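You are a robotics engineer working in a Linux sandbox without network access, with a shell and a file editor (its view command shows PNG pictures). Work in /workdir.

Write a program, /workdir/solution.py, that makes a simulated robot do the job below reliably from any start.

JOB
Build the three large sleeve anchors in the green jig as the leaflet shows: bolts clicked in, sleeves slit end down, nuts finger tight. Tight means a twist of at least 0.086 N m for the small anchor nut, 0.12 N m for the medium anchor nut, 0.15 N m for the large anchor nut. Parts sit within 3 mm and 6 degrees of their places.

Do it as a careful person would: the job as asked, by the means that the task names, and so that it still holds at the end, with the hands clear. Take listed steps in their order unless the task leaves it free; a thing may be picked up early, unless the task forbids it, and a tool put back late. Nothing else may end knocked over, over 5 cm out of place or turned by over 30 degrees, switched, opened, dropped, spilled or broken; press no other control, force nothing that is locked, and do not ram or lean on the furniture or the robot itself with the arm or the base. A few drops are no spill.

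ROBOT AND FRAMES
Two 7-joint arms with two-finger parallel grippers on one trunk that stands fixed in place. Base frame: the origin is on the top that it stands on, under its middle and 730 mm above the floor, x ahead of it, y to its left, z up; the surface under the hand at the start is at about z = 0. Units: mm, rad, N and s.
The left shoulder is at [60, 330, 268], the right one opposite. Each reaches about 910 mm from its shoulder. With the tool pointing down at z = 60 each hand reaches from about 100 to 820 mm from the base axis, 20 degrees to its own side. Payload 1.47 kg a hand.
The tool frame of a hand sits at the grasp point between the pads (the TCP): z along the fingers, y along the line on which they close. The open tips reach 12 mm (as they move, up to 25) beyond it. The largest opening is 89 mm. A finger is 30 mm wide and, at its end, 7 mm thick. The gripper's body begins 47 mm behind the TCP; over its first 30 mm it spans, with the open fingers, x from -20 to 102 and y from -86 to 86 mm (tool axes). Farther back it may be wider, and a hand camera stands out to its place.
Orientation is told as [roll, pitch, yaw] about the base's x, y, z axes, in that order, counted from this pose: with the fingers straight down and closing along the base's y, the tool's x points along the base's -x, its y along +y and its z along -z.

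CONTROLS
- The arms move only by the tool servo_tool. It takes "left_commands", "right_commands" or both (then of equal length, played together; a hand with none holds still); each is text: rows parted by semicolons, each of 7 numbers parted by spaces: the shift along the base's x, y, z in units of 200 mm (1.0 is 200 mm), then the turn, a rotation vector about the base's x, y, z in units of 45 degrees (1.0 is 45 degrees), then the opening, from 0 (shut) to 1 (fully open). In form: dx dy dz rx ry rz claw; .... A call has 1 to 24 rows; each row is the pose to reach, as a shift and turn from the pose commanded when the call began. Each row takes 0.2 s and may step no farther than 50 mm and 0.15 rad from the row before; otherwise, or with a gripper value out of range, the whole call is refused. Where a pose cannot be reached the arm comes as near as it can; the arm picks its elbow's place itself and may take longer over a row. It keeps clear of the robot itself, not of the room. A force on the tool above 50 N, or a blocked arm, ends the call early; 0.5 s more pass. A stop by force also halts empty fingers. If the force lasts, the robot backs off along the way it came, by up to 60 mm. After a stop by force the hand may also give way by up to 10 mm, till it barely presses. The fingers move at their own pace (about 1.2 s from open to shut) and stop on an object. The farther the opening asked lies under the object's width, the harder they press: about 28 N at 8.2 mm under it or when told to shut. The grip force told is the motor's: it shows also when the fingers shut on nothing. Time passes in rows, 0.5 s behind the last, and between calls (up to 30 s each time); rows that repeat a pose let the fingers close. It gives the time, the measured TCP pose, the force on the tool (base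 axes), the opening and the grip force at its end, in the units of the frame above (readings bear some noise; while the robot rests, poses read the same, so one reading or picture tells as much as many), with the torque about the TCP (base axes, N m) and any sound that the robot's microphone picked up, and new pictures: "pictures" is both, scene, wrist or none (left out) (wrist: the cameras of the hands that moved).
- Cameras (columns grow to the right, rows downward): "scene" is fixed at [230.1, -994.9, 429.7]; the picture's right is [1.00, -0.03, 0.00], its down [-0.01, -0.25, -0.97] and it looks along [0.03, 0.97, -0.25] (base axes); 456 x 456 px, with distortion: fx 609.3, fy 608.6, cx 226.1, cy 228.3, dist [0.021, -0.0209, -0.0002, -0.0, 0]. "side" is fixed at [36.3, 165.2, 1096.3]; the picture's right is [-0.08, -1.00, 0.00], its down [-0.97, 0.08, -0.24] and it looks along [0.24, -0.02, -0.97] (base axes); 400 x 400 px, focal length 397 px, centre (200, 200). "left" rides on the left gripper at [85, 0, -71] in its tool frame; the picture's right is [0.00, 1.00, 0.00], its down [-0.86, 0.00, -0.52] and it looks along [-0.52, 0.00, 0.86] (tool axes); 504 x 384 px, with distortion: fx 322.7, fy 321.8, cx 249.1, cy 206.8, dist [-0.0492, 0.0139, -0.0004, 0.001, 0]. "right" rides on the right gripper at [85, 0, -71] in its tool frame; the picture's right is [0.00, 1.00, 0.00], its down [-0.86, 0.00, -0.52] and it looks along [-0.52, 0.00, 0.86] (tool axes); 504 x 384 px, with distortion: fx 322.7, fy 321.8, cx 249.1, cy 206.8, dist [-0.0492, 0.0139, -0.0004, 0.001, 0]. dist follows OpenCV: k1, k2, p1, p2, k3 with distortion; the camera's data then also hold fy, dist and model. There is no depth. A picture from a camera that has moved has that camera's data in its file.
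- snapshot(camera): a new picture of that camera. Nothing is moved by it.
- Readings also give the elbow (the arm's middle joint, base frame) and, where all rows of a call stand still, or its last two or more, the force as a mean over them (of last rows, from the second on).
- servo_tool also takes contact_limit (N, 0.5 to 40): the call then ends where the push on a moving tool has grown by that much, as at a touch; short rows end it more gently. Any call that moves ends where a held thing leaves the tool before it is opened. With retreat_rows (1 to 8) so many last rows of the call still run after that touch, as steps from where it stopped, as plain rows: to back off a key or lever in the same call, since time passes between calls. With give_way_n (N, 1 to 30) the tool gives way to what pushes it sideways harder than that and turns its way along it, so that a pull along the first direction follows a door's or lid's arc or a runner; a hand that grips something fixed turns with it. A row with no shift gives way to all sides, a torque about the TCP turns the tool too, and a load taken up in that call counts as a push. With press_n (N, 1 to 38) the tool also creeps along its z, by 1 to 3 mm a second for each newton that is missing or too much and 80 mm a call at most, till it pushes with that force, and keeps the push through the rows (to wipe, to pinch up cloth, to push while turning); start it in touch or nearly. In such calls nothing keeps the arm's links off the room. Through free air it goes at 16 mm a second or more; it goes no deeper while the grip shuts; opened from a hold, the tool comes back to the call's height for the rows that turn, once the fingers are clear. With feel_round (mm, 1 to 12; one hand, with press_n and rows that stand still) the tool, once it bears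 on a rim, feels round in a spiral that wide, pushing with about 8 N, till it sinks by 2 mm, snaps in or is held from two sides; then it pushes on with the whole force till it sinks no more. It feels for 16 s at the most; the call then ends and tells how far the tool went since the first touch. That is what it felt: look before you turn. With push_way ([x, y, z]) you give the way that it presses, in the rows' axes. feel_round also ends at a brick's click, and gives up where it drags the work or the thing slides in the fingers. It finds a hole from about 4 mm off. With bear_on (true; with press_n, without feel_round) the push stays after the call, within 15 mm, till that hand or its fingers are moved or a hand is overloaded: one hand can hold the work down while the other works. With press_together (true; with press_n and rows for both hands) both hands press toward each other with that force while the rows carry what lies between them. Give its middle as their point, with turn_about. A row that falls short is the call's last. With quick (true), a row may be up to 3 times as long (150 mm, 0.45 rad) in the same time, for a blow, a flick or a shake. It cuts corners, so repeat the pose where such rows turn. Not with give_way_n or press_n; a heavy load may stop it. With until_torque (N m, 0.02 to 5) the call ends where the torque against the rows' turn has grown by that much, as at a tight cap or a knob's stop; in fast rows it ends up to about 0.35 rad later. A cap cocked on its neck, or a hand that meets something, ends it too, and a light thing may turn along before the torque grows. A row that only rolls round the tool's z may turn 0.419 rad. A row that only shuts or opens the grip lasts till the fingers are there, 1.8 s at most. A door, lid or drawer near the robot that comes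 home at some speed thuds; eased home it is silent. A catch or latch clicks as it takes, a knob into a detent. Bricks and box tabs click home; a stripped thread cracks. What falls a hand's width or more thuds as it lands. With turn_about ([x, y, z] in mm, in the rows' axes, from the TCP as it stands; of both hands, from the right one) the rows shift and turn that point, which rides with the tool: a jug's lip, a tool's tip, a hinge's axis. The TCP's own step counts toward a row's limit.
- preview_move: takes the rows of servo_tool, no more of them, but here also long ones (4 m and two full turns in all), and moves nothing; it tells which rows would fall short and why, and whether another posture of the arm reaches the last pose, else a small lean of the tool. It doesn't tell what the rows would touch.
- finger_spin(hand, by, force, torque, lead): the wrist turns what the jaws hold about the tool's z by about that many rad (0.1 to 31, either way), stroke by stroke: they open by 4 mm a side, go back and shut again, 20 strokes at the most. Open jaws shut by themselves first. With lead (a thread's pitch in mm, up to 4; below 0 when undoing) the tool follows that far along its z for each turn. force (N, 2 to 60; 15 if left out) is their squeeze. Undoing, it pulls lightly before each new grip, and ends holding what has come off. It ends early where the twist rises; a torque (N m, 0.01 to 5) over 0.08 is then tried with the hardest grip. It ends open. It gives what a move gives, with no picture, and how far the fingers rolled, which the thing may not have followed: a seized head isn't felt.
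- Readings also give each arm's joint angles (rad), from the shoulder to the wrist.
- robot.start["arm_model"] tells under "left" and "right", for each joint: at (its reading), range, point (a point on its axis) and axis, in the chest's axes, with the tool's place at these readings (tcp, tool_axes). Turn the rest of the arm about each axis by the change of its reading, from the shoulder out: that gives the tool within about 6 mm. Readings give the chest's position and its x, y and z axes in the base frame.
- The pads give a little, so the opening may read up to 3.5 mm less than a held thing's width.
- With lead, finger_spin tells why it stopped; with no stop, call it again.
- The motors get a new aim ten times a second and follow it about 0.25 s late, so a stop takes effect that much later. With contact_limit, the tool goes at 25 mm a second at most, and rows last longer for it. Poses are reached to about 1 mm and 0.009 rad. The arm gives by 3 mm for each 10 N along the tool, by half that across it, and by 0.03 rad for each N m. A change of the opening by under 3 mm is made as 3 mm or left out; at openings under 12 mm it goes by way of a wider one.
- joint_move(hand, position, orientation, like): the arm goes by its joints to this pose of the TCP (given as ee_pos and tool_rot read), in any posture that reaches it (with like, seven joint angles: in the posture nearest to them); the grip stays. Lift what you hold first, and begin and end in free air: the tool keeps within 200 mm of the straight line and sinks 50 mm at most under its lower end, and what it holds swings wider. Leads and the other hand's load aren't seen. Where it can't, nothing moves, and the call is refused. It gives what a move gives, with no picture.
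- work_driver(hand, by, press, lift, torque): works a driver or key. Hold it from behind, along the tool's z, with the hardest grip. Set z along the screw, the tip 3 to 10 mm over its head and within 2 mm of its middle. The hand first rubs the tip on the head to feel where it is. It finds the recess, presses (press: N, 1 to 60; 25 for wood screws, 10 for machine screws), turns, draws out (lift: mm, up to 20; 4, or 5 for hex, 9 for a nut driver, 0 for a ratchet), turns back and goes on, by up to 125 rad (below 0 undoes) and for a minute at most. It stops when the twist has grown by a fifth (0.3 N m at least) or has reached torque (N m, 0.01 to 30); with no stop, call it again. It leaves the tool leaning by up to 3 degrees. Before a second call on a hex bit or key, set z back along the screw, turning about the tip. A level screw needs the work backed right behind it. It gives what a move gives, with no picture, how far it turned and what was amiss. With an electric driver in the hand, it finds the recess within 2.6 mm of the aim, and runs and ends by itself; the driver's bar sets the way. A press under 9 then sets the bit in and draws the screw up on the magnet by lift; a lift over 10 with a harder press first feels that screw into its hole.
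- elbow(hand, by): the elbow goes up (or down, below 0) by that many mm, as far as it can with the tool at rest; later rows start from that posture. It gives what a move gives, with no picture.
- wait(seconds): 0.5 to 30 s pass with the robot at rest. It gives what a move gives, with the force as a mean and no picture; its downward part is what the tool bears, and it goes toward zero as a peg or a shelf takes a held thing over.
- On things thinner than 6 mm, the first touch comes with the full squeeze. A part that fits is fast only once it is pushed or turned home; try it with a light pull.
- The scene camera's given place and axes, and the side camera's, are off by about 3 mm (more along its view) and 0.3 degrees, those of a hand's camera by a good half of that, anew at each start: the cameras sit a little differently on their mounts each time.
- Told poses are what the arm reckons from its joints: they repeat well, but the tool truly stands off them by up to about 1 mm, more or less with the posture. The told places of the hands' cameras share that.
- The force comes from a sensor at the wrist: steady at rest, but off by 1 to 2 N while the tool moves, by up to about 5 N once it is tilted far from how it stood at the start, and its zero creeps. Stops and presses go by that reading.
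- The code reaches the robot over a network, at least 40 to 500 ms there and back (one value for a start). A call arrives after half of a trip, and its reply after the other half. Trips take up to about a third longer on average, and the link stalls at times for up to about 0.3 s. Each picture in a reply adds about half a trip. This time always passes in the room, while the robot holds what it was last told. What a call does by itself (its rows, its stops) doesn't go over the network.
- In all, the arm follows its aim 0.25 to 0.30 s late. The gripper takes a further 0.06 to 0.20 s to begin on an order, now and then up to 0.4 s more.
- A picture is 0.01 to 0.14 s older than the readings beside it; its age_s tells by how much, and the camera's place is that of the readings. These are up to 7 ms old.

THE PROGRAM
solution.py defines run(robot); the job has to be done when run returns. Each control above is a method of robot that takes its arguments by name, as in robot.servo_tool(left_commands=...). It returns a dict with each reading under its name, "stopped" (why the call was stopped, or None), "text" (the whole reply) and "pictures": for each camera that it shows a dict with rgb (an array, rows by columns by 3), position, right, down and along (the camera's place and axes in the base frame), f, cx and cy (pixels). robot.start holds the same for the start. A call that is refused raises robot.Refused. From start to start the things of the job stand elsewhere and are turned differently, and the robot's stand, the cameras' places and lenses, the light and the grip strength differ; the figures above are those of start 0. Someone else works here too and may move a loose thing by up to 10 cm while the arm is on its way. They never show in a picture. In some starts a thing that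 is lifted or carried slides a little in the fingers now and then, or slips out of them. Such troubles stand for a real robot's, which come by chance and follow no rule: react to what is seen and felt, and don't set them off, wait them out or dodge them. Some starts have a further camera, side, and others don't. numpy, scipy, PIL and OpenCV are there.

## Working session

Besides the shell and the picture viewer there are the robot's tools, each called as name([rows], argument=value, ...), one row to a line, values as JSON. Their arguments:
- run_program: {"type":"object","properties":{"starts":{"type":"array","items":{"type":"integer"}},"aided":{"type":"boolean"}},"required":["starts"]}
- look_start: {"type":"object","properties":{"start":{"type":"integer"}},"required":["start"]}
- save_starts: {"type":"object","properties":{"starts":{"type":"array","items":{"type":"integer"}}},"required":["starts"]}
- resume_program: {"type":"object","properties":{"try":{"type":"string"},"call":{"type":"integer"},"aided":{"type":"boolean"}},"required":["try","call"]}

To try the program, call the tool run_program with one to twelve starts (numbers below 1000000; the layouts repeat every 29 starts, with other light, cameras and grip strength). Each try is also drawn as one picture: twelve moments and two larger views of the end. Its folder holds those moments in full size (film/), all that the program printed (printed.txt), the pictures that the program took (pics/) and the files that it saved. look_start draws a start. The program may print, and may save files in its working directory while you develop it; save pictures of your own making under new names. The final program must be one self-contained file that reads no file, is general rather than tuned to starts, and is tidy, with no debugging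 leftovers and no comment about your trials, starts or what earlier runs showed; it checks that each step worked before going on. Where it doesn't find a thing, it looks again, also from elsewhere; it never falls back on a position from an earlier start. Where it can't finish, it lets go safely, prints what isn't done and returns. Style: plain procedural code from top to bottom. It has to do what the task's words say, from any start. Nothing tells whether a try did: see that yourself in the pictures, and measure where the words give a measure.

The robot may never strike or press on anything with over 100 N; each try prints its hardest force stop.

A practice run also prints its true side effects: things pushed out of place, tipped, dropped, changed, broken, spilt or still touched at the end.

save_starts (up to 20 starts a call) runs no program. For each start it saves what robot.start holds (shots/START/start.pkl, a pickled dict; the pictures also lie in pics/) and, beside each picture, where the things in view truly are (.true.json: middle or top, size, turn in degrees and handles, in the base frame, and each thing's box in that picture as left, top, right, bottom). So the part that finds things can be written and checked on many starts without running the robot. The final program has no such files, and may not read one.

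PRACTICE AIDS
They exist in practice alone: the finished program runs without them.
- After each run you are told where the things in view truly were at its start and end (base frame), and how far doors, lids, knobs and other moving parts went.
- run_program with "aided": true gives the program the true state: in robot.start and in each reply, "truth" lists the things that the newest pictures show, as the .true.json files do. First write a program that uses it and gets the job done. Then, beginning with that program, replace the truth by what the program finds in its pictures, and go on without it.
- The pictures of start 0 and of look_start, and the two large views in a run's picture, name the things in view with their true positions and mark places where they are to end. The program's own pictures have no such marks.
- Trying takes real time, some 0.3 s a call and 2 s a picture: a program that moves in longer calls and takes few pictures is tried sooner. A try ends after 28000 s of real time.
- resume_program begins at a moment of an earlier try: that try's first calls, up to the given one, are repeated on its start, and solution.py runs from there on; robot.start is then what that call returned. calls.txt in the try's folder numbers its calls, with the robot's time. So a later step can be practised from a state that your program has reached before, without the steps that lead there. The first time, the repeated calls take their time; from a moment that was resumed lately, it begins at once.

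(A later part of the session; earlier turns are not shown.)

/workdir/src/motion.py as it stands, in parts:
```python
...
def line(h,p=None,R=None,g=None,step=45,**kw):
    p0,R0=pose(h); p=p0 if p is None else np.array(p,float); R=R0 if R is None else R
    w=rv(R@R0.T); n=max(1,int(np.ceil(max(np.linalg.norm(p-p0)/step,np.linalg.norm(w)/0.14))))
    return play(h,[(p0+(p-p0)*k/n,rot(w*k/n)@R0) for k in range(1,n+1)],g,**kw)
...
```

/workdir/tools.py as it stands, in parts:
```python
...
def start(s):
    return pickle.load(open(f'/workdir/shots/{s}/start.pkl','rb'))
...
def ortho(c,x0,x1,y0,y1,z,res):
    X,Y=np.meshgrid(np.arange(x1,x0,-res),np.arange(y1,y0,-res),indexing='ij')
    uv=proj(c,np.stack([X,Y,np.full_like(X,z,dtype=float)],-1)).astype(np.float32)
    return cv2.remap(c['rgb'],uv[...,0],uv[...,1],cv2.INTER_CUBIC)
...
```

run_program(starts=[0,8,13,15,20,26], aided=true)

```text
start 0: the program ran to its end; ended at 98 s after 55 calls; force stops 0; side effects: none; picture: runs/010_start0/film.png
truly, at the start (base frame, mm): small slit sleeve middle [268.0, 355.0, 29.0], turned -162.0 degrees; small anchor washer middle [316.0, -128.0, 19.0], turned -91.0 degrees; medium slit sleeve middle [407.0, 328.0, 35.0], turned 20.0 degrees; medium anchor washer middle [319.0, 4.0, 19.0], turned -91.0 degrees; large slit sleeve middle [442.0, 209.0, 41.0], turned 33.0 degrees; large anchor washer middle [318.0, -62.0, 19.0], turned -91.0 degrees; small cone bolt middle [232.0, 468.0, 54.0], turned -69.0 degrees; small anchor nut middle [375.0, 284.0, 5.0], turned -15.0 degrees; medium cone bolt middle [193.0, 570.0, 62.0], turned -69.0 degrees; medium anchor nut middle [271.0, -156.0, 15.0], turned 85.0 degrees; large cone bolt middle [213.0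, 519.0, 69.0], turned -69.0 degrees; large anchor nut middle [206.0, -83.0, 15.0], turned 90.0 degrees; nut and washer board middle [283.0, -62.0, 11.0], turned -91.0 degrees; sleeve anchor leaflet middle [586.0, 272.0, 133.0], turned -88.0 degrees; bolt and sleeve board middle [180.0, 507.0, 15.0], turned -69.0 degrees
truly, at the end (base frame, mm): small slit sleeve middle [268.0, 355.0, 29.0], turned -162.0 degrees; small anchor washer middle [316.0, -128.0, 19.0], turned -91.0 degrees; medium slit sleeve middle [407.0, 328.0, 35.0], turned 20.0 degrees; medium anchor washer middle [319.0, 4.0, 19.0], turned -91.0 degrees; large slit sleeve middle [442.0, 209.0, 41.0], turned 33.0 degrees; large anchor washer middle [318.0, -62.0, 19.0], turned -91.0 degrees; small cone bolt middle [232.0, 468.0, 54.0], turned -69.0 degrees; small anchor nut middle [375.0, 284.0, 5.0], turned -15.0 degrees; medium cone bolt middle [193.0, 570.0, 62.0], turned -69.0 degrees; medium anchor nut middle [271.0, -156.0, 15.0], turned 85.0 degrees; large cone bolt middle [213.0, 519.0, 69.0], turned -69.0 degrees; large anchor nut middle [206.0, -83.0, 15.0], turned 90.0 degrees; sleeve anchor leaflet middle [586.0, 272.0, 133.0], turned -88.0 degrees; nut and washer board middle [283.0, -62.0, 11.0], turned -91.0 degrees; bolt and sleeve board middle [180.0, 507.0, 15.0], turned -69.0 degrees
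 0.3, 0.5] T [-0.07, 0.04, -0.01] w 0.0 22.7 
R t 13.2 [300.2, -350.3, 270.3] [-0.003, -0.002, -1.571] F [0.2, -0.1, 0.0] T [0.01, 0.03, 0.0] w 0.0 22.4 
L t 16.7 [300.0, 250.9, 270.2] [0.002, 0.0, -1.571] F [-0.6, 0.5, 0.5] T [-0.08, -0.09, 0.0] w 0.0 23.4 
R t 16.7 [300.8, -499.0, 270.0] [-0.005, -0.004, -1.569] F [0.2, -0.3, 0.1] T [0.05, 0.04, 0.0] w 0.0 22.5 
L t 19.6 [300.3, 99.4, 269.8] [0.001, 0.004, -1.571] F [-0.4, 0.5, 0.2] T [-0.08, -0.04, 0.0] w 0.0 22.8 
R t 19.6 [299.4, -649.9, 270.3] [0.004, 0.007, -1.573] F [-0.1, 0.0, 0.0] T [-0.01, 0.0, 0.0] w 0.0 22.9 
L t 26.8 [300.3, 99.8, 270.1] [-0.007, -0.001, 1.571] F [0.1, 0.3, 0.1] T [-0.05, 0.02, 0.01] w 0.0 22.5 
R t 26.8 [300.0, -651.1, 270.1] [0.0, -0.004, 1.573] F [-0.1, -0.3, 0.3] T [0.04, -0.01, 0.0] w 0.0 23.0 
L t 29.6 [298.9, 250.6, 270.1] [-0.002, 0.0, 1.569] F [0.1, 0.4, 0.3] T [-0.06, 0.01, 0.01] w 0.0 22.7 
R t 29.6 [299.4, -499.0, 269.4] [0.0, 0.0, 1.571] F [0.1, 0.2, 0.2] T [-0.01, 0.02, 0.0] w 0.0 22.7 
L t 32.6 [300.8, 399.6, 270.3] [-0.002, -0.002, 1.571] F [0.0, 0.2, 0.5] T [-0.04, 0.01, 0.01] w 0.0 22.1 
R t 32.6 [299.8, -350.4, 270.5] [0.0, 0.002, 1.571] F [0.1, -0.1, 0.4] T [0.01, 0.02, 0.0] w 0.0 22.2 
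L t 36.3 [300.6, 549.2, 270.0] [0.009, -0.002, 1.569] F [0.2, -0.1, 0.3] T [0.02, 0.05, -0.01] w 0.0 22.8 
R t 36.3 [300.2, -200.6, 270.5] [0.0, 0.0, 1.571] F [0.0, -0.1, 0.1] T [0.01, 0.01, 0.0] w 0.0 22.6 
L t 39.1 [299.4, 700.6, 269.9] [0.002, 0.0, 1.576] F [-0.5, 0.4, 0.3] T [-0.05, -0.05, -0.01] w 0.0 22.5 
R t 39.1 [299.9, -49.3, 269.3] [0.0, 0.003, 1.571] F [0.2, -0.4, 0.0] T [0.08, 0.04, 0.0] w 0.0 22.5 
jig 216.99248193642
cal t 51.9 [290.7, 217.0, 150.1] [0.005, 0.001, 1.953] F [0.0, 0.2, 0.1] T [0.0, 0.0, 0.0] w 88.8 0.0 
cal t 55.7 [290.3, 217.5, 200.4] [-0.005, -0.002, -2.726] F [0.4, 0.5, 0.2] T [-0.08, 0.06, 0.0] w 88.8 0.0 
cal t 59.5 [289.1, 216.3, 149.7] [0.0, -0.002, -1.225] F [0.2, -0.4, 0.0] T [0.06, 0.03, 0.0] w 35.6 0.0 
cal t 63.3 [290.1, 217.2, 199.6] [0.005, 0.005, 0.366] F [0.1, -0.1, 0.4] T [0.01, 0.02, 0.0] w 0.0 22.6 
cal t 84.3 [289.3, 216.4, 149.8] [0.002, 0.002, 0.33] F [0.0, 0.1, 0.3] T [-0.02, 0.02, 0.01] w 88.8 0.0 
cal t 88.1 [290.3, 217.4, 200.0] [-0.003, 0.002, 1.928] F [0.2, 0.2, 0.5] T [-0.03, 0.04, -0.01] w 88.8 0.0 
cal t 91.9 [290.4, 217.0, 149.8] [-0.005, -0.002, -2.861] F [0.1, 0.4, 0.3] T [-0.05, 0.02, 0.0] w 35.3 0.1 
cal t 95.8 [289.8, 216.7, 199.9] [0.005, 0.004, -1.255] F [-0.4, 0.5, 1.1] T [-0.07, -0.06, 0.01] w 0.0 20.7

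start 8: the program ran to its end; ended at 105 s after 55 calls; force stops 0; side effects: none; picture: runs/010_start8/film.png
truly, at the start (base frame, mm): small slit sleeve middle [473.0, 428.0, 29.0], turned -78.0 degrees; small anchor washer middle [289.0, -121.0, 19.0], turned -54.0 degrees; medium slit sleeve middle [240.0, 370.0, 10.0], turned -112.0 degrees; medium anchor washer middle [211.0, -14.0, 19.0], turned -54.0 degrees; large slit sleeve middle [213.0, 332.0, 41.0], turned 27.0 degrees; large anchor washer middle [250.0, -67.0, 19.0], turned -54.0 degrees; small cone bolt middle [262.0, 488.0, 54.0], turned -69.0 degrees; small anchor nut middle [369.0, 112.0, 5.0], turned 5.0 degrees; medium cone bolt middle [222.0, 590.0, 62.0], turned -69.0 degrees; medium anchor nut middle [175.0, 15.0, 12.0], turned 121.0 degrees; large cone bolt middle [242.0, 539.0, 69.0], turned -69.0 degrees; large anchor nut middle [394.0, -199.0, 8.0], turned 27.0 degrees; sleeve anchor leaflet middle [555.0, 114.0, 133.0], turned -88.0 degrees; nut and washer board middle [222.0, -88.0, 11.0], turned -54.0 degrees; bolt and sleeve board middle [210.0, 526.0, 15.0], turned -69.0 degrees
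truly, at the end (base frame, mm): small slit sleeve middle [473.0, 428.0, 29.0], turned -78.0 degrees; small anchor washer middle [289.0, -121.0, 19.0], turned -54.0 degrees; medium slit sleeve middle [240.0, 370.0, 10.0], turned -112.0 degrees; medium anchor washer middle [211.0, -14.0, 19.0], turned -54.0 degrees; large slit sleeve middle [213.0, 332.0, 41.0], turned 27.0 degrees; large anchor washer middle [250.0, -67.0, 19.0], turned -54.0 degrees; small cone bolt middle [262.0, 488.0, 54.0], turned -69.0 degrees; small anchor nut middle [369.0, 112.0, 5.0], turned 5.0 degrees; medium cone bolt middle [222.0, 590.0, 62.0], turned -69.0 degrees; medium anchor nut middle [175.0, 15.0, 12.0], turned 121.0 degrees; large cone bolt middle [242.0, 539.0, 69.0], turned -69.0 degrees; large anchor nut middle [394.0, -199.0, 8.0], turned 27.0 degrees; sleeve anchor leaflet middle [555.0, 114.0, 133.0], turned -88.0 degrees; nut and washer board middle [222.0, -88.0, 11.0], turned -54.0 degrees; bolt and sleeve board middle [210.0, 526.0, 15.0], turned -69.0 degrees
0.0 22.3 
R t 13.8 [300.0, -350.8, 270.4] [0.0, 0.002, -1.571] F [-0.2, 0.2, -0.2] T [-0.03, -0.03, 0.0] w 0.0 22.4 
L t 17.7 [299.9, 250.8, 269.9] [0.002, -0.002, -1.569] F [0.2, 0.2, -0.2] T [-0.03, 0.05, -0.01] w 0.0 23.0 
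R t 17.7 [300.3, -498.9, 270.0] [-0.001, -0.003, -1.571] F [0.1, 0.2, 0.1] T [-0.04, 0.01, 0.0] w 0.0 22.7 
L t 20.7 [300.4, 99.6, 269.9] [-0.007, 0.003, -1.578] F [0.4, 0.0, 0.0] T [0.0, 0.06, 0.0] w 0.0 23.2 
R t 20.7 [299.2, -651.0, 270.1] [-0.001, -0.002, -1.573] F [-0.7, -0.2, -0.2] T [0.02, -0.1, 0.0] w 0.0 21.9 
L t 28.3 [300.4, 99.9, 270.2] [0.005, -0.003, 1.571] F [0.3, 0.2, -0.1] T [-0.03, 0.05, 0.0] w 0.0 22.7 
R t 28.3 [300.1, -649.8, 270.3] [0.004, -0.003, 1.572] F [-0.5, -0.1, 0.2] T [0.01, -0.08, 0.0] w 0.0 22.8 
L t 31.7 [299.0, 250.1, 269.8] [0.003, 0.002, 1.573] F [0.4, 0.0, 0.0] T [0.0, 0.06, 0.0] w 0.0 22.4 
R t 31.7 [299.7, -499.2, 269.9] [0.004, 0.005, 1.572] F [-0.4, 0.0, -0.3] T [0.0, -0.06, 0.0] w 0.0 22.9 
L t 35.5 [300.4, 399.6, 270.0] [-0.005, 0.002, 1.571] F [0.3, 0.4, -0.2] T [-0.06, 0.05, 0.0] w 0.0 22.7 
R t 35.5 [300.7, -350.6, 270.1] [-0.005, -0.002, 1.569] F [-0.5, -0.1, -0.1] T [0.02, -0.08, 0.0] w 0.0 23.0 
L t 39.4 [299.6, 549.6, 270.0] [-0.001, -0.004, 1.569] F [0.5, 0.3, -0.2] T [-0.04, 0.09, 0.0] w 0.0 22.6 
R t 39.4 [300.4, -200.4, 270.3] [0.004, -0.002, 1.571] F [-0.3, -0.3, -0.2] T [0.05, -0.06, -0.01] w 0.0 23.4 
L t 42.5 [300.3, 700.9, 270.1] [0.0, 0.005, 1.578] F [0.1, 0.2, 0.0] T [-0.03, 0.04, 0.0] w 0.0 22.8 
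R t 42.5 [299.5, -49.9, 269.9] [-0.004, 0.002, 1.571] F [-0.2, 0.0, -0.4] T [0.0, -0.04, 0.0] w 0.0 22.5 
jig 217.99348366703873
cal t 55.8 [290.7, 217.5, 149.2] [0.003, 0.005, 1.955] F [-0.5, -0.2, 0.0] T [0.03, -0.08, 0.0] w 88.4 0.1 
cal t 60.6 [288.9, 219.3, 200.1] [-0.002, 0.0, -2.726] F [0.0, 0.0, -0.3] T [0.01, 0.0, -0.01] w 88.4 0.2 
cal t 64.4 [290.2, 218.3, 150.3] [0.0, 0.0, -1.225] F [-0.3, -0.2, 0.0] T [0.03, -0.04, -0.01] w 35.6 0.1 
cal t 68.4 [290.5, 217.1, 199.6] [0.004, 0.0, 0.373] F [-0.3, 0.2, 0.0] T [-0.03, -0.04, -0.01] w 0.0 22.2 
cal t 90.6 [289.6, 217.7, 150.0] [0.004, -0.003, 0.332] F [0.4, 0.4, -0.1] T [-0.05, 0.07, 0.0] w 88.8 0.0 
cal t 94.7 [289.9, 217.7, 200.2] [-0.005, 0.002, 1.932] F [0.3, 0.1, -0.5] T [-0.01, 0.06, -0.01] w 88.8 0.0 
cal t 98.5 [289.8, 218.4, 149.5] [-0.002, 0.002, -2.853] F [0.5, 0.5, 0.0] T [-0.07, 0.08, 0.0] w 36.0 0.0 
cal t 102.6 [290.4, 217.6, 200.6] [0.007, 0.003, -1.258] F [0.3, -0.1, -0.4] T [0.02, 0.05, -0.01] w 0.0 22.9

start 13: the program ran to its end; ended at 73 s after 52 calls; force stops 0; side effects: none; picture: runs/010_start13/film.png
truly, at the start (base frame, mm): small slit sleeve middle [427.0, 174.0, 29.0], turned 65.0 degrees; small anchor washer middle [407.0, -459.0, 19.0], turned -78.0 degrees; medium slit sleeve middle [287.0, 338.0, 35.0], turned -12.0 degrees; medium anchor washer middle [380.0, -329.0, 19.0], turned -78.0 degrees; large slit sleeve middle [329.0, 195.0, 12.0], turned 77.0 degrees; large anchor washer middle [394.0, -394.0, 19.0], turned -78.0 degrees; small cone bolt middle [211.0, 80.0, 54.0], turned -105.0 degrees; small anchor nut middle [412.0, -119.0, 5.0], turned 74.0 degrees; medium cone bolt middle [240.0, 186.0, 62.0], turned -105.0 degrees; medium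 anchor nut middle [428.0, -328.0, 11.0], turned -118.0 degrees; large cone bolt middle [225.0, 133.0, 69.0], turned -105.0 degrees; large anchor nut middle [169.0, -382.0, 8.0], turned -169.0 degrees; sleeve anchor leaflet middle [574.0, -78.0, 133.0], turned -89.0 degrees; nut and washer board middle [359.0, -401.0, 11.0], turned -78.0 degrees; bolt and sleeve board middle [192.0, 142.0, 15.0], turned -105.0 degrees
truly, at the end (base frame, mm): small slit sleeve middle [427.0, 174.0, 29.0], turned 65.0 degrees; small anchor washer middle [407.0, -459.0, 19.0], turned -78.0 degrees; medium slit sleeve middle [287.0, 338.0, 35.0], turned -12.0 degrees; medium anchor washer middle [380.0, -329.0, 19.0], turned -78.0 degrees; large slit sleeve middle [329.0, 195.0, 12.0], turned 77.0 degrees; large anchor washer middle [394.0, -394.0, 19.0], turned -78.0 degrees; small cone bolt middle [211.0, 80.0, 54.0], turned -105.0 degrees; small anchor nut middle [412.0, -119.0, 5.0], turned 74.0 degrees; medium cone bolt middle [240.0, 186.0, 62.0], turned -105.0 degrees; medium anchor nut middle [428.0, -328.0, 11.0], turned -118.0 degrees; large cone bolt middle [225.0, 133.0, 69.0], turned -105.0 degrees; large anchor nut middle [169.0, -382.0, 8.0], turned -169.0 degrees; sleeve anchor leaflet middle [574.0, -78.0, 133.0], turned -89.0 degrees; bolt and sleeve board middle [192.0, 142.0, 15.0], turned -105.0 degrees; nut and washer board middle [359.0, -401.0, 11.0], turned -78.0 degrees
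35 N', 'hardest press of base, trunk or arm so far: 52 N', 'stopped in row 4 (left hand): the arm was blocked']
R t 34.1 [311.2, -268.1, 270.2] [0.002, 0.0, 1.573] F [-0.1, -0.2, 0.0] T [0.02, -0.02, -0.01] w 0.0 22.1 ['the left forearm leant on something, up to 35 N', 'hardest press of base, trunk or arm so far: 52 N', 'stopped in row 4 (left hand): the arm was blocked']
L t 35.7 [311.3, 474.4, 269.8] [0.003, -0.014, 1.55] F [0.1, 0.0, -0.2] T [0.0, 0.02, 0.0] w 0.0 22.9 ['the left forearm leant on something, up to 38 N', 'hardest press of base, trunk or arm so far: 52 N', 'stopped in row 2 (left hand): the arm was blocked (forearm on something outside)']
R t 35.7 [311.6, -266.6, 270.2] [0.0, 0.0, 1.573] F [-0.5, 0.0, 0.1] T [0.0, -0.09, 0.0] w 0.0 22.2 ['the left forearm leant on something, up to 38 N', 'hardest press of base, trunk or arm so far: 52 N', 'stopped in row 2 (left hand): the arm was blocked (forearm on something outside)']
jig -83.95838745264939
cal t 39.8 [289.1, -83.9, 150.0] [-0.002, 0.0, 1.6] F [-0.2, -0.1, 0.0] T [0.02, -0.03, -0.01] w 88.8 0.1 ['the left forearm leant on something, up to 9 N', 'hardest press of base, trunk or arm so far: 52 N']
cal t 43.2 [290.7, -84.8, 200.2] [0.002, -0.002, -3.079] F [0.1, -0.1, -0.1] T [0.0, 0.0, 0.0] w 88.8 0.1 ['the left forearm leant on something, up to 6 N', 'hardest press of base, trunk or arm so far: 52 N']
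cal t 46.4 [290.3, -83.8, 148.9] [0.0, 0.0, -1.578] F [0.0, 0.0, 0.1] T [0.0, -0.01, 0.0] w 36.0 0.1 ['the left forearm leant on something, up to 5 N', 'hardest press of base, trunk or arm so far: 52 N']
cal t 50.0 [289.9, -83.1, 200.4] [0.0, 0.003, 0.02] F [-0.2, 0.0, -0.5] T [0.0, -0.04, 0.0] w 0.0 22.6 ['the left forearm leant on something, up to 6 N', 'hardest press of base, trunk or arm so far: 52 N']
cal t 61.0 [289.1, -83.9, 149.1] [0.001, 0.002, -0.284] F [-0.2, 0.2, -0.5] T [-0.01, -0.02, 0.0] w 88.8 0.0 ['the left forearm leant on something, up to 7 N', 'hardest press of base, trunk or arm so far: 52 N']
cal t 64.5 [290.8, -83.7, 201.2] [-0.002, 0.0, 1.326] F [-0.2, 0.0, -0.2] T [0.0, -0.04, -0.01] w 88.8 0.1 ['hardest press of base, trunk or arm so far: 52 N']
cal t 67.7 [289.9, -84.3, 149.4] [0.002, -0.005, 2.815] F [-0.1, 0.2, -0.3] T [-0.03, -0.02, 0.0] w 35.5 0.1 ['hardest press of base, trunk or arm so far: 52 N']
cal t 71.3 [290.1, -83.9, 200.4] [0.0, 0.004, -1.862] F [-0.3, 0.1, -0.2] T [-0.01, -0.04, -0.01] w 0.0 22.8 ['hardest press of base, trunk or arm so far: 52 N']

start 15: the program ran to its end; ended at 84 s after 55 calls; force stops 0; side effects: none; picture: runs/010_start15/film.png
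truly, at the start (base frame, mm): small slit sleeve middle [346.0, 565.0, 29.0], turned -18.0 degrees; small anchor washer middle [323.0, -18.0, 19.0], turned -96.0 degrees; medium slit sleeve middle [88.0, 526.0, 10.0], turned -77.0 degrees; medium anchor washer middle [335.0, 113.0, 19.0], turned -96.0 degrees; large slit sleeve middle [424.0, 595.0, 41.0], turned 101.0 degrees; large anchor washer middle [329.0, 47.0, 19.0], turned -96.0 degrees; small cone bolt middle [236.0, 546.0, 54.0], turned -73.0 degrees; small anchor nut middle [349.0, 267.0, 5.0], turned -56.0 degrees; medium cone bolt middle [204.0, 651.0, 62.0], turned -73.0 degrees; medium anchor nut middle [496.0, 92.0, 6.0], turned 94.0 degrees; large cone bolt middle [220.0, 598.0, 69.0], turned -73.0 degrees; large anchor nut middle [454.0, -80.0, 8.0], turned -169.0 degrees; nut and washer board middle [294.0, 51.0, 11.0], turned -96.0 degrees; bolt and sleeve board middle [186.0, 588.0, 15.0], turned -73.0 degrees; sleeve anchor leaflet middle [570.0, 338.0, 133.0], turned -93.0 degrees
truly, at the end (base frame, mm): small slit sleeve middle [346.0, 565.0, 29.0], turned -18.0 degrees; small anchor washer middle [323.0, -18.0, 19.0], turned -96.0 degrees; medium slit sleeve middle [88.0, 526.0, 10.0], turned -77.0 degrees; medium anchor washer middle [335.0, 113.0, 19.0], turned -96.0 degrees; large slit sleeve middle [424.0, 595.0, 41.0], turned 101.0 degrees; large anchor washer middle [329.0, 47.0, 19.0], turned -96.0 degrees; small cone bolt middle [236.0, 546.0, 54.0], turned -73.0 degrees; small anchor nut middle [349.0, 267.0, 5.0], turned -56.0 degrees; medium cone bolt middle [204.0, 651.0, 62.0], turned -73.0 degrees; medium anchor nut middle [496.0, 92.0, 6.0], turned 94.0 degrees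; large cone bolt middle [220.0, 598.0, 69.0], turned -73.0 degrees; large anchor nut middle [454.0, -80.0, 8.0], turned -169.0 degrees; sleeve anchor leaflet middle [570.0, 338.0, 133.0], turned -93.0 degrees; nut and washer board middle [294.0, 51.0, 11.0], turned -96.0 degrees; bolt and sleeve board middle [186.0, 588.0, 15.0], turned -73.0 degrees
, 0.4] T [-0.01, 0.02, -0.01] w 0.0 20.2 
R t 11.2 [299.7, -350.0, 269.2] [0.002, 0.0, -1.571] F [0.2, -0.3, -0.2] T [0.04, 0.03, 0.0] w 0.0 22.4 
L t 13.8 [299.6, 250.8, 270.4] [-0.003, 0.004, -1.569] F [-0.1, 0.1, 0.2] T [0.0, -0.02, 0.0] w 0.0 19.9 
R t 13.8 [300.0, -499.2, 270.3] [0.0, 0.004, -1.569] F [0.0, -0.2, 0.0] T [0.04, 0.0, 0.0] w 0.0 22.7 
L t 16.5 [301.3, 100.3, 269.6] [-0.002, -0.002, -1.569] F [-0.1, 0.0, -0.1] T [0.02, -0.02, -0.01] w 0.0 19.8 
R t 16.5 [299.9, -650.7, 270.0] [-0.005, -0.003, -1.569] F [0.3, -0.1, 0.2] T [0.02, 0.05, 0.0] w 0.0 22.8 
L t 22.7 [299.1, 98.9, 270.0] [0.004, 0.0, 1.569] F [-0.3, 0.0, 0.0] T [0.0, -0.04, -0.01] w 0.0 19.9 
R t 22.7 [299.4, -650.1, 270.0] [0.005, -0.002, 1.569] F [0.1, 0.1, 0.0] T [-0.02, 0.02, -0.01] w 0.0 22.7 
L t 25.3 [300.7, 249.3, 270.5] [-0.005, 0.0, 1.569] F [0.1, 0.0, 0.0] T [0.01, 0.01, -0.02] w 0.0 20.2 
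R t 25.3 [299.8, -500.5, 269.6] [0.002, 0.004, 1.567] F [0.1, 0.0, 0.2] T [0.0, 0.03, 0.0] w 0.0 23.6 
L t 27.3 [299.7, 400.2, 269.9] [0.0, -0.002, 1.576] F [0.1, -0.2, 0.0] T [0.04, 0.01, 0.01] w 0.0 20.2 
R t 27.3 [299.7, -349.5, 269.7] [-0.003, 0.0, 1.576] F [0.2, 0.3, -0.2] T [-0.04, 0.03, 0.0] w 0.0 22.5 
L t 29.2 [299.9, 550.2, 270.4] [0.0, 0.0, 1.569] F [0.0, -0.3, 0.0] T [0.05, 0.0, 0.01] w 0.0 19.7 
R t 29.2 [300.1, -200.1, 270.1] [0.0, -0.002, 1.57] F [0.1, 0.3, -0.1] T [-0.04, 0.02, -0.01] w 0.0 22.5 
L t 31.9 [300.0, 699.6, 269.4] [0.002, -0.002, 1.569] F [0.0, -0.1, 0.4] T [0.03, 0.0, -0.01] w 0.0 19.9 
R t 31.9 [300.8, -50.0, 270.1] [0.002, -0.003, 1.567] F [0.0, 0.0, 0.1] T [-0.01, -0.01, 0.01] w 0.0 23.2 
jig 318.76106751535326
cal t 44.2 [291.1, 234.8, 150.3] [-0.002, 0.005, 1.972] F [0.5, 0.1, 0.0] T [-0.01, 0.08, 0.0] w 88.8 0.0 
cal t 48.3 [288.3, 235.4, 199.5] [-0.005, 0.0, -2.719] F [0.4, 0.2, 0.1] T [-0.03, 0.07, -0.01] w 88.8 0.0 
cal t 51.3 [289.4, 235.3, 149.8] [0.0, 0.0, -1.21] F [0.3, -0.3, -0.5] T [0.04, 0.04, 0.01] w 35.6 0.2 
cal t 54.6 [291.1, 234.3, 200.5] [0.004, -0.001, 0.379] F [0.4, -0.2, 0.1] T [0.03, 0.06, 0.01] w 0.0 22.5 
cal t 73.7 [289.8, 318.8, 149.4] [0.0, -0.007, 0.74] F [-0.4, 0.1, 0.3] T [-0.01, -0.06, 0.0] w 88.4 0.0 
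cal t 76.9 [290.1, 318.8, 200.9] [-0.002, 0.002, 2.334] F [-0.1, 0.1, 0.1] T [-0.01, -0.01, 0.0] w 88.4 0.0 
cal t 80.0 [290.0, 319.4, 149.6] [-0.003, 0.003, -2.452] F [0.2, -0.4, 0.5] T [0.05, 0.02, 0.01] w 35.6 0.0 
cal t 83.2 [289.7, 318.3, 199.6] [0.005, 0.0, -0.852] F [-0.1, 0.0, 0.4] T [0.0, -0.03, 0.0] w 0.0 22.8

start 20: the program ran to its end; ended at 82 s after 53 calls; force stops 2, the hardest at 62 N; side effects: none; picture: runs/010_start20/film.png
truly, at the start (base frame, mm): small slit sleeve middle [406.0, 128.0, 29.0], turned -156.0 degrees; small anchor washer middle [289.0, -358.0, 19.0], turned -79.0 degrees; medium slit sleeve middle [225.0, 299.0, 44.0], turned 134.0 degrees; medium anchor washer middle [264.0, -229.0, 19.0], turned -79.0 degrees; large slit sleeve middle [196.0, 50.0, 41.0], turned 78.0 degrees; large anchor washer middle [276.0, -293.0, 19.0], turned -79.0 degrees; small cone bolt middle [319.0, 256.0, 54.0], turned -95.0 degrees; small anchor nut middle [419.0, -28.0, 5.0], turned 16.0 degrees; medium cone bolt middle [328.0, 365.0, 62.0], turned -95.0 degrees; medium anchor nut middle [148.0, -223.0, 12.0], turned 46.0 degrees; large cone bolt middle [323.0, 311.0, 69.0], turned -95.0 degrees; large anchor nut middle [99.0, 8.0, 8.0], turned -146.0 degrees; sleeve anchor leaflet middle [571.0, 48.0, 133.0], turned -98.0 degrees; nut and washer board middle [242.0, -300.0, 11.0], turned -79.0 degrees; bolt and sleeve board middle [289.0, 314.0, 15.0], turned -95.0 degrees
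truly, at the end (base frame, mm): small slit sleeve middle [406.0, 128.0, 29.0], turned -156.0 degrees; small anchor washer middle [289.0, -358.0, 19.0], turned -79.0 degrees; medium slit sleeve middle [225.0, 299.0, 44.0], turned 134.0 degrees; medium anchor washer middle [264.0, -229.0, 19.0], turned -79.0 degrees; large slit sleeve middle [196.0, 50.0, 41.0], turned 78.0 degrees; large anchor washer middle [276.0, -293.0, 19.0], turned -79.0 degrees; small cone bolt middle [319.0, 256.0, 54.0], turned -95.0 degrees; small anchor nut middle [419.0, -28.0, 5.0], turned 16.0 degrees; medium cone bolt middle [328.0, 365.0, 62.0], turned -95.0 degrees; medium anchor nut middle [148.0, -223.0, 12.0], turned 46.0 degrees; large cone bolt middle [323.0, 311.0, 69.0], turned -95.0 degrees; large anchor nut middle [99.0, 8.0, 8.0], turned -146.0 degrees; sleeve anchor leaflet middle [571.0, 48.0, 133.0], turned -98.0 degrees; bolt and sleeve board middle [289.0, 314.0, 15.0], turned -95.0 degrees; nut and washer board middle [242.0, -300.0, 11.0], turned -79.0 degrees
07, 0.01, 0.01] w 0.0 0.1 
R t 23.6 [299.8, -649.9, 270.3] [-0.002, 0.002, -1.571] F [0.0, -0.3, 0.0] T [0.04, 0.01, 0.0] w 0.0 20.7 
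L t 30.5 [299.7, 100.0, 269.9] [0.0, -0.002, 1.576] F [0.3, -0.1, -0.3] T [0.0, 0.06, 0.0] w 0.0 0.0 
R t 30.5 [299.9, -649.9, 269.9] [0.005, -0.005, 1.573] F [-0.1, 0.0, -0.2] T [0.01, -0.02, 0.0] w 0.0 20.6 
L t 33.7 [300.5, 248.4, 269.8] [0.0, 0.0, 1.567] F [0.0, -0.2, -0.2] T [0.03, 0.01, 0.0] w 0.0 0.0 
R t 33.7 [299.8, -501.0, 269.9] [0.003, 0.001, 1.569] F [-0.2, -0.1, -0.1] T [0.01, -0.04, 0.0] w 0.0 20.8 
L t 36.3 [299.5, 400.4, 270.1] [0.002, 0.0, 1.576] F [0.3, 0.0, 0.0] T [0.0, 0.06, 0.0] w 0.0 0.2 
R t 36.3 [300.0, -348.8, 270.0] [-0.003, 0.002, 1.571] F [0.1, 0.0, 0.1] T [0.01, 0.01, 0.01] w 0.0 20.6 
L t 39.5 [300.4, 550.2, 270.9] [0.003, -0.002, 1.569] F [0.3, 0.1, -0.1] T [-0.01, 0.04, 0.0] w 0.0 0.1 
R t 39.5 [300.1, -201.6, 269.6] [-0.003, 0.0, 1.571] F [0.3, 0.1, 0.0] T [-0.01, 0.03, 0.01] w 0.0 20.3 
L t 41.6 [306.5, 583.4, 269.8] [0.004, -0.003, 1.559] F [0.0, 0.1, 0.0] T [-0.02, 0.01, 0.0] w 0.0 0.0 ['the left forearm leant on something, up to 28 N', 'stopped in row 3 (left hand): the arm was blocked']
R t 41.6 [308.4, -162.6, 269.3] [-0.003, 0.0, 1.572] F [0.1, -0.4, 0.2] T [0.04, -0.01, 0.0] w 0.0 20.3 ['the left forearm leant on something, up to 28 N', 'stopped in row 3 (left hand): the arm was blocked']
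jig 21.018722863638587
cal t 45.6 [289.6, 20.8, 149.7] [0.0, 0.005, 1.773] F [0.0, 0.1, 0.0] T [0.0, 0.0, 0.01] w 88.8 0.0 ['the left forearm leant on something, up to 13 N']
cal t 50.1 [290.5, 21.1, 199.4] [0.004, 0.0, -2.906] F [0.0, 0.1, 0.1] T [-0.02, -0.03, 0.0] w 88.8 0.0 ['the left forearm leant on something, up to 7 N']
cal t 53.6 [289.8, 21.0, 149.6] [-0.004, -0.007, -1.412] F [0.0, 0.1, 0.2] T [-0.02, -0.02, 0.0] w 35.3 0.1 ['the left forearm leant on something, up to 7 N']
cal t 57.2 [290.1, 21.4, 201.6] [0.0, 0.002, 0.194] F [0.1, 0.2, 0.1] T [-0.03, 0.02, 0.0] w 0.0 20.2 ['the left forearm leant on something, up to 7 N']
cal t 69.1 [290.5, 22.7, 148.7] [0.005, -0.003, -0.141] F [0.1, 0.1, -0.1] T [-0.01, 0.02, 0.0] w 88.8 0.1 ['the left forearm leant on something, up to 8 N']
cal t 73.5 [289.3, 20.6, 200.3] [0.002, 0.002, 1.45] F [0.3, 0.2, -0.2] T [-0.03, 0.06, -0.01] w 88.8 0.1 
cal t 76.9 [289.5, 20.8, 149.4] [-0.007, 0.0, 2.956] F [-0.2, 0.0, 0.0] T [-0.01, -0.03, 0.0] w 35.6 0.0 
cal t 80.5 [290.2, 21.2, 200.9] [0.0, 0.0, -1.735] F [0.2, 0.0, -0.1] T [0.0, 0.03, -0.01] w 0.0 22.7

start 26: the program ran to its end; ended at 86 s after 53 calls; force stops 0; side effects: none; picture: runs/010_start26/film.png
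truly, at the start (base frame, mm): small slit sleeve middle [163.0, 253.0, 29.0], turned 138.0 degrees; small anchor washer middle [309.0, -474.0, 19.0], turned -91.0 degrees; medium slit sleeve middle [302.0, 214.0, 44.0], turned -153.0 degrees; medium anchor washer middle [311.0, -342.0, 19.0], turned -91.0 degrees; large slit sleeve middle [413.0, 196.0, 41.0], turned 10.0 degrees; large anchor washer middle [310.0, -408.0, 19.0], turned -91.0 degrees; small cone bolt middle [345.0, 145.0, 54.0], turned -90.0 degrees; small anchor nut middle [465.0, -339.0, 5.0], turned -150.0 degrees; medium cone bolt middle [345.0, 255.0, 62.0], turned -90.0 degrees; medium anchor nut middle [105.0, -230.0, 6.0], turned 179.0 degrees; large cone bolt middle [345.0, 200.0, 69.0], turned -90.0 degrees; large anchor nut middle [407.0, -123.0, 8.0], turned 139.0 degrees; nut and washer board middle [275.0, -408.0, 11.0], turned -91.0 degrees; sleeve anchor leaflet middle [557.0, 31.0, 133.0], turned -86.0 degrees; bolt and sleeve board middle [310.0, 200.0, 15.0], turned -90.0 degrees
truly, at the end (base frame, mm): small slit sleeve middle [163.0, 253.0, 29.0], turned 138.0 degrees; small anchor washer middle [309.0, -474.0, 19.0], turned -91.0 degrees; medium slit sleeve middle [302.0, 214.0, 44.0], turned -153.0 degrees; medium anchor washer middle [311.0, -342.0, 19.0], turned -91.0 degrees; large slit sleeve middle [413.0, 196.0, 41.0], turned 10.0 degrees; large anchor washer middle [310.0, -408.0, 19.0], turned -91.0 degrees; small cone bolt middle [345.0, 145.0, 54.0], turned -90.0 degrees; small anchor nut middle [465.0, -339.0, 5.0], turned -150.0 degrees; medium cone bolt middle [345.0, 255.0, 62.0], turned -90.0 degrees; medium anchor nut middle [105.0, -230.0, 6.0],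 turned 179.0 degrees; large cone bolt middle [345.0, 200.0, 69.0], turned -90.0 degrees; large anchor nut middle [407.0, -123.0, 8.0], turned 139.0 degrees; sleeve anchor leaflet middle [557.0, 31.0, 133.0], turned -86.0 degrees; bolt and sleeve board middle [310.0, 200.0, 15.0], turned -90.0 degrees; blue stripper plate middle [232.0, -764.0, 5.0], turned -90.0 degrees; nut and washer board middle [275.0, -408.0, 11.0], turned -91.0 degrees
eft forearm leant on something, up to 38 N', 'hardest press of base, trunk or arm so far: 75 N', 'stopped in row 3 (left hand): the arm was blocked']
R t 43.0 [309.4, -301.1, 269.4] [0.002, 0.004, 1.569] F [-0.2, 0.2, 0.0] T [-0.02, -0.04, 0.02] w 0.0 22.5 ['the left forearm leant on something, up to 38 N', 'hardest press of base, trunk or arm so far: 75 N', 'stopped in row 3 (left hand): the arm was blocked']
L t 45.2 [318.6, 474.6, 267.6] [0.014, -0.007, 1.556] F [-0.2, 0.0, -0.5] T [-0.01, -0.05, 0.01] w 0.0 22.5 ['the left forearm leant on something, up to 31 N', 'hardest press of base, trunk or arm so far: 75 N', 'stopped in row 3 (left hand): the arm was blocked']
R t 45.2 [321.6, -267.9, 269.4] [0.002, 0.004, 1.569] F [0.0, 0.0, 0.1] T [-0.02, -0.01, 0.0] w 0.0 21.8 ['the left forearm leant on something, up to 31 N', 'hardest press of base, trunk or arm so far: 75 N', 'stopped in row 3 (left hand): the arm was blocked']
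jig -81.98269386051669
cal t 49.7 [289.3, -81.7, 149.6] [0.002, -0.002, 1.602] F [0.0, 0.1, 0.2] T [-0.01, 0.01, 0.0] w 88.8 0.1 ['the left forearm leant on something, up to 8 N', 'hardest press of base, trunk or arm so far: 75 N']
cal t 53.5 [290.6, -82.2, 200.2] [-0.005, 0.005, -3.068] F [-0.4, 0.2, 0.1] T [-0.02, -0.06, -0.01] w 88.8 0.2 ['the left forearm leant on something, up to 8 N', 'hardest press of base, trunk or arm so far: 75 N']
cal t 57.0 [290.1, -82.8, 149.8] [0.003, -0.001, -1.579] F [0.0, 0.2, 0.3] T [-0.03, 0.0, 0.0] w 35.6 0.1 ['the left forearm leant on something, up to 8 N', 'hardest press of base, trunk or arm so far: 75 N']
cal t 60.6 [289.5, -81.3, 200.7] [0.002, -0.006, 0.021] F [0.0, 0.3, 0.2] T [-0.05, 0.02, 0.01] w 0.0 23.1 ['the left forearm leant on something, up to 8 N', 'hardest press of base, trunk or arm so far: 75 N']
cal t 72.7 [290.3, -80.5, 149.7] [-0.002, 0.002, -0.277] F [0.0, -0.1, 0.1] T [0.02, 0.01, 0.02] w 88.8 0.1 ['the left forearm leant on something, up to 8 N', 'hardest press of base, trunk or arm so far: 75 N']
cal t 77.2 [288.5, -82.6, 199.4] [0.002, 0.0, 1.316] F [-0.2, -0.2, -0.2] T [0.03, -0.03, 0.02] w 88.8 0.1 ['hardest press of base, trunk or arm so far: 75 N']
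cal t 80.7 [290.2, -81.5, 149.9] [0.0, -0.007, 2.824] F [-0.4, -0.2, -0.3] T [0.05, -0.05, 0.02] w 36.0 0.0 ['hardest press of base, trunk or arm so far: 75 N']
cal t 84.3 [290.2, -82.3, 200.8] [0.004, 0.005, -1.859] F [-0.2, -0.2, -0.1] T [0.04, -0.02, 0.0] w 0.0 23.3 ['hardest press of base, trunk or arm so far: 75 N']
```

```bash
cd /workdir; ls -d runs/* | tail -6; for d in $(ls -d runs/* | tail -6); do grep -E "jig|reach|stopped" $d/printed.txt | cut -c1-330; done
```

```text
runs/010_start0
runs/010_start13
runs/010_start15
runs/010_start20
runs/010_start26
runs/010_start8
jig 216.99248193642
L t 9.5 [465.8, 494.8, 287.3] [-0.014, 0.007, -3.086] F [0.0, 0.0, 0.0] T [0.0, 0.0, 0.0] w 0.0 22.3 ['the left forearm leant on something, up to 53 N', 'hardest press of base, trunk or arm so far: 52 N', 'stopped in row 3 (left hand): the arm was blocked (forearm on something outside)']
R t 9.5 [300.4, -49.0, 269.6] [0.003, -0.002, -1.564] F [-0.1, -0.2, -0.4] T [0.02, -0.02, 0.0] w 0.0 22.2 ['the left forearm leant on something, up to 53 N', 'hardest press of base, trunk or arm so far: 52 N', 'stopped in row 3 (left hand): the arm was blocked (forearm on something outside)']
L t 11.2 [461.3, 494.9, 286.1] [-0.012, 0.007, -3.039] F [0.1, 0.1, 0.1] T [0.0, 0.02, -0.01] w 0.0 22.9 ['the left forearm leant on something, up to 20 N', 'hardest press of base, trunk or arm so far: 52 N', 'stopped in row 2 (left hand): the arm was blocked (forearm on something outside)']
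R t 11.2 [305.9, -69.5, 270.5] [0.003, 0.0, -1.573] F [1.5, -1.6, 0.7] T [0.17, 0.11, 0.0] w 0.0 23.0 ['the left forearm leant on something, up to 20 N', 'hardest press of base, trunk or arm so far: 52 N', 'stopped in row 2 (left hand): the arm was blocked (forearm on something outside)']
L t 34.1 [310.6, 473.6, 269.9] [0.004, -0.01, 1.553] F [0.0, 0.0, -0.2] T [0.0, -0.01, 0.0] w 0.0 22.7 ['the left forearm leant on something, up to 35 N', 'hardest press of base, trunk or arm so far: 52 N', 'stopped in row 4 (left hand): the arm was blocked']
R t 34.1 [311.2, -268.1, 270.2] [0.002, 0.0, 1.573] F [-0.1, -0.2, 0.0] T [0.02, -0.02, -0.01] w 0.0 22.1 ['the left forearm leant on something, up to 35 N', 'hardest press of base, trunk or arm so far: 52 N', 'stopped in row 4 (left hand): the arm was blocked']
L t 35.7 [311.3, 474.4, 269.8] [0.003, -0.014, 1.55] F [0.1, 0.0, -0.2] T [0.0, 0.02, 0.0] w 0.0 22.9 ['the left forearm leant on something, up to 38 N', 'hardest press of base, trunk or arm so far: 52 N', 'stopped in row 2 (left hand): the arm was blocked (forearm on something outside)']
R t 35.7 [311.6, -266.6, 270.2] [0.0, 0.0, 1.573] F [-0.5, 0.0, 0.1] T [0.0, -0.09, 0.0] w 0.0 22.2 ['the left forearm leant on something, up to 38 N', 'hardest press of base, trunk or arm so far: 52 N', 'stopped in row 2 (left hand): the arm was blocked (forearm on something outside)']
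jig -83.95838745264939
jig 318.76106751535326
L t 11.6 [410.5, 591.0, 267.5] [-0.176, 0.037, -2.548] F [0.7, -0.5, 0.3] T [0.03, 0.07, 0.0] w 0.0 0.0 ['stopped in row 4 (left hand): the force on the tool passed its limit at 62 N (the readings are from after the stop)']
R t 11.6 [300.4, -48.8, 269.8] [0.002, 0.0, -1.569] F [-0.1, -0.2, -0.1] T [0.02, -0.02, 0.0] w 0.0 20.7 ['stopped in row 4 (left hand): the force on the tool passed its limit at 62 N (the readings are from after the stop)']
L t 41.6 [306.5, 583.4, 269.8] [0.004, -0.003, 1.559] F [0.0, 0.1, 0.0] T [-0.02, 0.01, 0.0] w 0.0 0.0 ['the left forearm leant on something, up to 28 N', 'stopped in row 3 (left hand): the arm was blocked']
R t 41.6 [308.4, -162.6, 269.3] [-0.003, 0.0, 1.572] F [0.1, -0.4, 0.2] T [0.04, -0.01, 0.0] w 0.0 20.3 ['the left forearm leant on something, up to 28 N', 'stopped in row 3 (left hand): the arm was blocked']
jig 21.018722863638587
L t 15.0 [453.5, 494.1, 300.9] [-0.018, 0.012, 3.135] F [-1.3, -0.2, -0.6] T [0.03, -0.17, 0.0] w 0.0 23.6 ['the left forearm leant on something, up to 76 N', 'hardest press of base, trunk or arm so far: 75 N', 'stopped in row 3 (left hand): the arm was blocked (forearm on something outside)']
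R t 15.0 [300.6, -50.3, 269.4] [-0.005, 0.0, -1.574] F [-0.1, 0.4, 0.2] T [-0.05, -0.01, 0.0] w 0.0 22.7 ['the left forearm leant on something, up to 76 N', 'hardest press of base, trunk or arm so far: 75 N', 'stopped in row 3 (left hand): the arm was blocked (forearm on something outside)']
L t 17.2 [447.1, 494.9, 298.6] [-0.021, 0.009, -3.077] F [-0.5, 0.0, 0.1] T [0.01, -0.08, 0.0] w 0.0 22.3 ['the left forearm leant on something, up to 24 N', 'hardest press of base, trunk or arm so far: 75 N', 'stopped in row 3 (left hand): the arm was blocked']
R t 17.2 [306.8, -80.3, 269.7] [-0.005, -0.002, -1.58] F [1.5, -1.1, 0.2] T [0.09, 0.14, 0.01] w 0.0 22.6 ['the left forearm leant on something, up to 24 N', 'hardest press of base, trunk or arm so far: 75 N', 'stopped in row 3 (left hand): the arm was blocked']
L t 43.0 [307.9, 446.3, 267.7] [0.012, -0.004, 1.571] F [-0.3, -0.1, 0.0] T [0.02, -0.05, 0.01] w 0.0 23.2 ['the left forearm leant on something, up to 38 N', 'hardest press of base, trunk or arm so far: 75 N', 'stopped in row 3 (left hand): the arm was blocked']
R t 43.0 [309.4, -301.1, 269.4] [0.002, 0.004, 1.569] F [-0.2, 0.2, 0.0] T [-0.02, -0.04, 0.02] w 0.0 22.5 ['the left forearm leant on something, up to 38 N', 'hardest press of base, trunk or arm so far: 75 N', 'stopped in row 3 (left hand): the arm was blocked']
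L t 45.2 [318.6, 474.6, 267.6] [0.014, -0.007, 1.556] F [-0.2, 0.0, -0.5] T [-0.01, -0.05, 0.01] w 0.0 22.5 ['the left forearm leant on something, up to 31 N', 'hardest press of base, trunk or arm so far: 75 N', 'stopped in row 3 (left hand): the arm was blocked']
R t 45.2 [321.6, -267.9, 269.4] [0.002, 0.004, 1.569] F [0.0, 0.0, 0.1] T [-0.02, -0.01, 0.0] w 0.0 21.8 ['the left forearm leant on something, up to 31 N', 'hardest press of base, trunk or arm so far: 75 N', 'stopped in row 3 (left hand): the arm was blocked']
jig -81.98269386051669
jig 217.99348366703873
```

```bash
cd /workdir; cat >> tools.py <<'EOF'
def pics(d):
    out=[]
    with open(d+'/pics.pkl','rb') as f:
        while True:
            try: c=pickle.load(f)
            except EOFError: break
            c['rgb']=cv2.imdecode(c['rgb'],1); out.append(c)
    return out
def sheet(ims,cols,out='a',sc=1):
    ims=[cv2.resize(i,None,fx=sc,fy=sc,interpolation=cv2.INTER_CUBIC if sc>1 else cv2.INTER_AREA) if sc!=1 else i for i in ims]
    H=max(i.shape[0] for i in ims);W=max(i.shape[1] for i in ims)
    ims=[cv2.copyMakeBorder(i,0,H-i.shape[0],0,W-i.shape[1],0) for i in ims]
    while len(ims)%cols: ims.append(np.zeros_like(ims[0]))
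    cv2.imwrite('/workdir/v/'+out+'.png',np.vstack([np.hstack(ims[i:i+cols]) for i in range(0,len(ims),cols)])[...,::-1])
EOF
python3 -c "
from tools import *
ims=[]
for s,J in((0,220),(15,320),(20,20)):
    P=[c for c in pics(f'runs/010_start{s}') if c['tag']=='survey' and c['hand']=='left']
    c=P[8]
    im=ortho(c,-100,900,J+300,J+800,0,2).copy()
    for y in range(300,800,50): cv2.line(im,((800-y)//2,240),((800-y)//2,260 if y%100 else 280),(255,255,0),1)
    ims.append(im)
    c=start(s)['pictures']['side']
    im=ortho(c,-100,900,J+300,J+800,0,2).copy()
    for y in range(300,800,50): cv2.line(im,((800-y)//2,240),((800-y)//2,260 if y%100 else 280),(255,255,0),1)
    for x in range(0,900,100): cv2.line(im,(200,(900-x)//2),(220,(900-x)//2),(255,255,0),1)
    ims.append(im)
sheet(ims,6)
"
```

```text
(no output)
```

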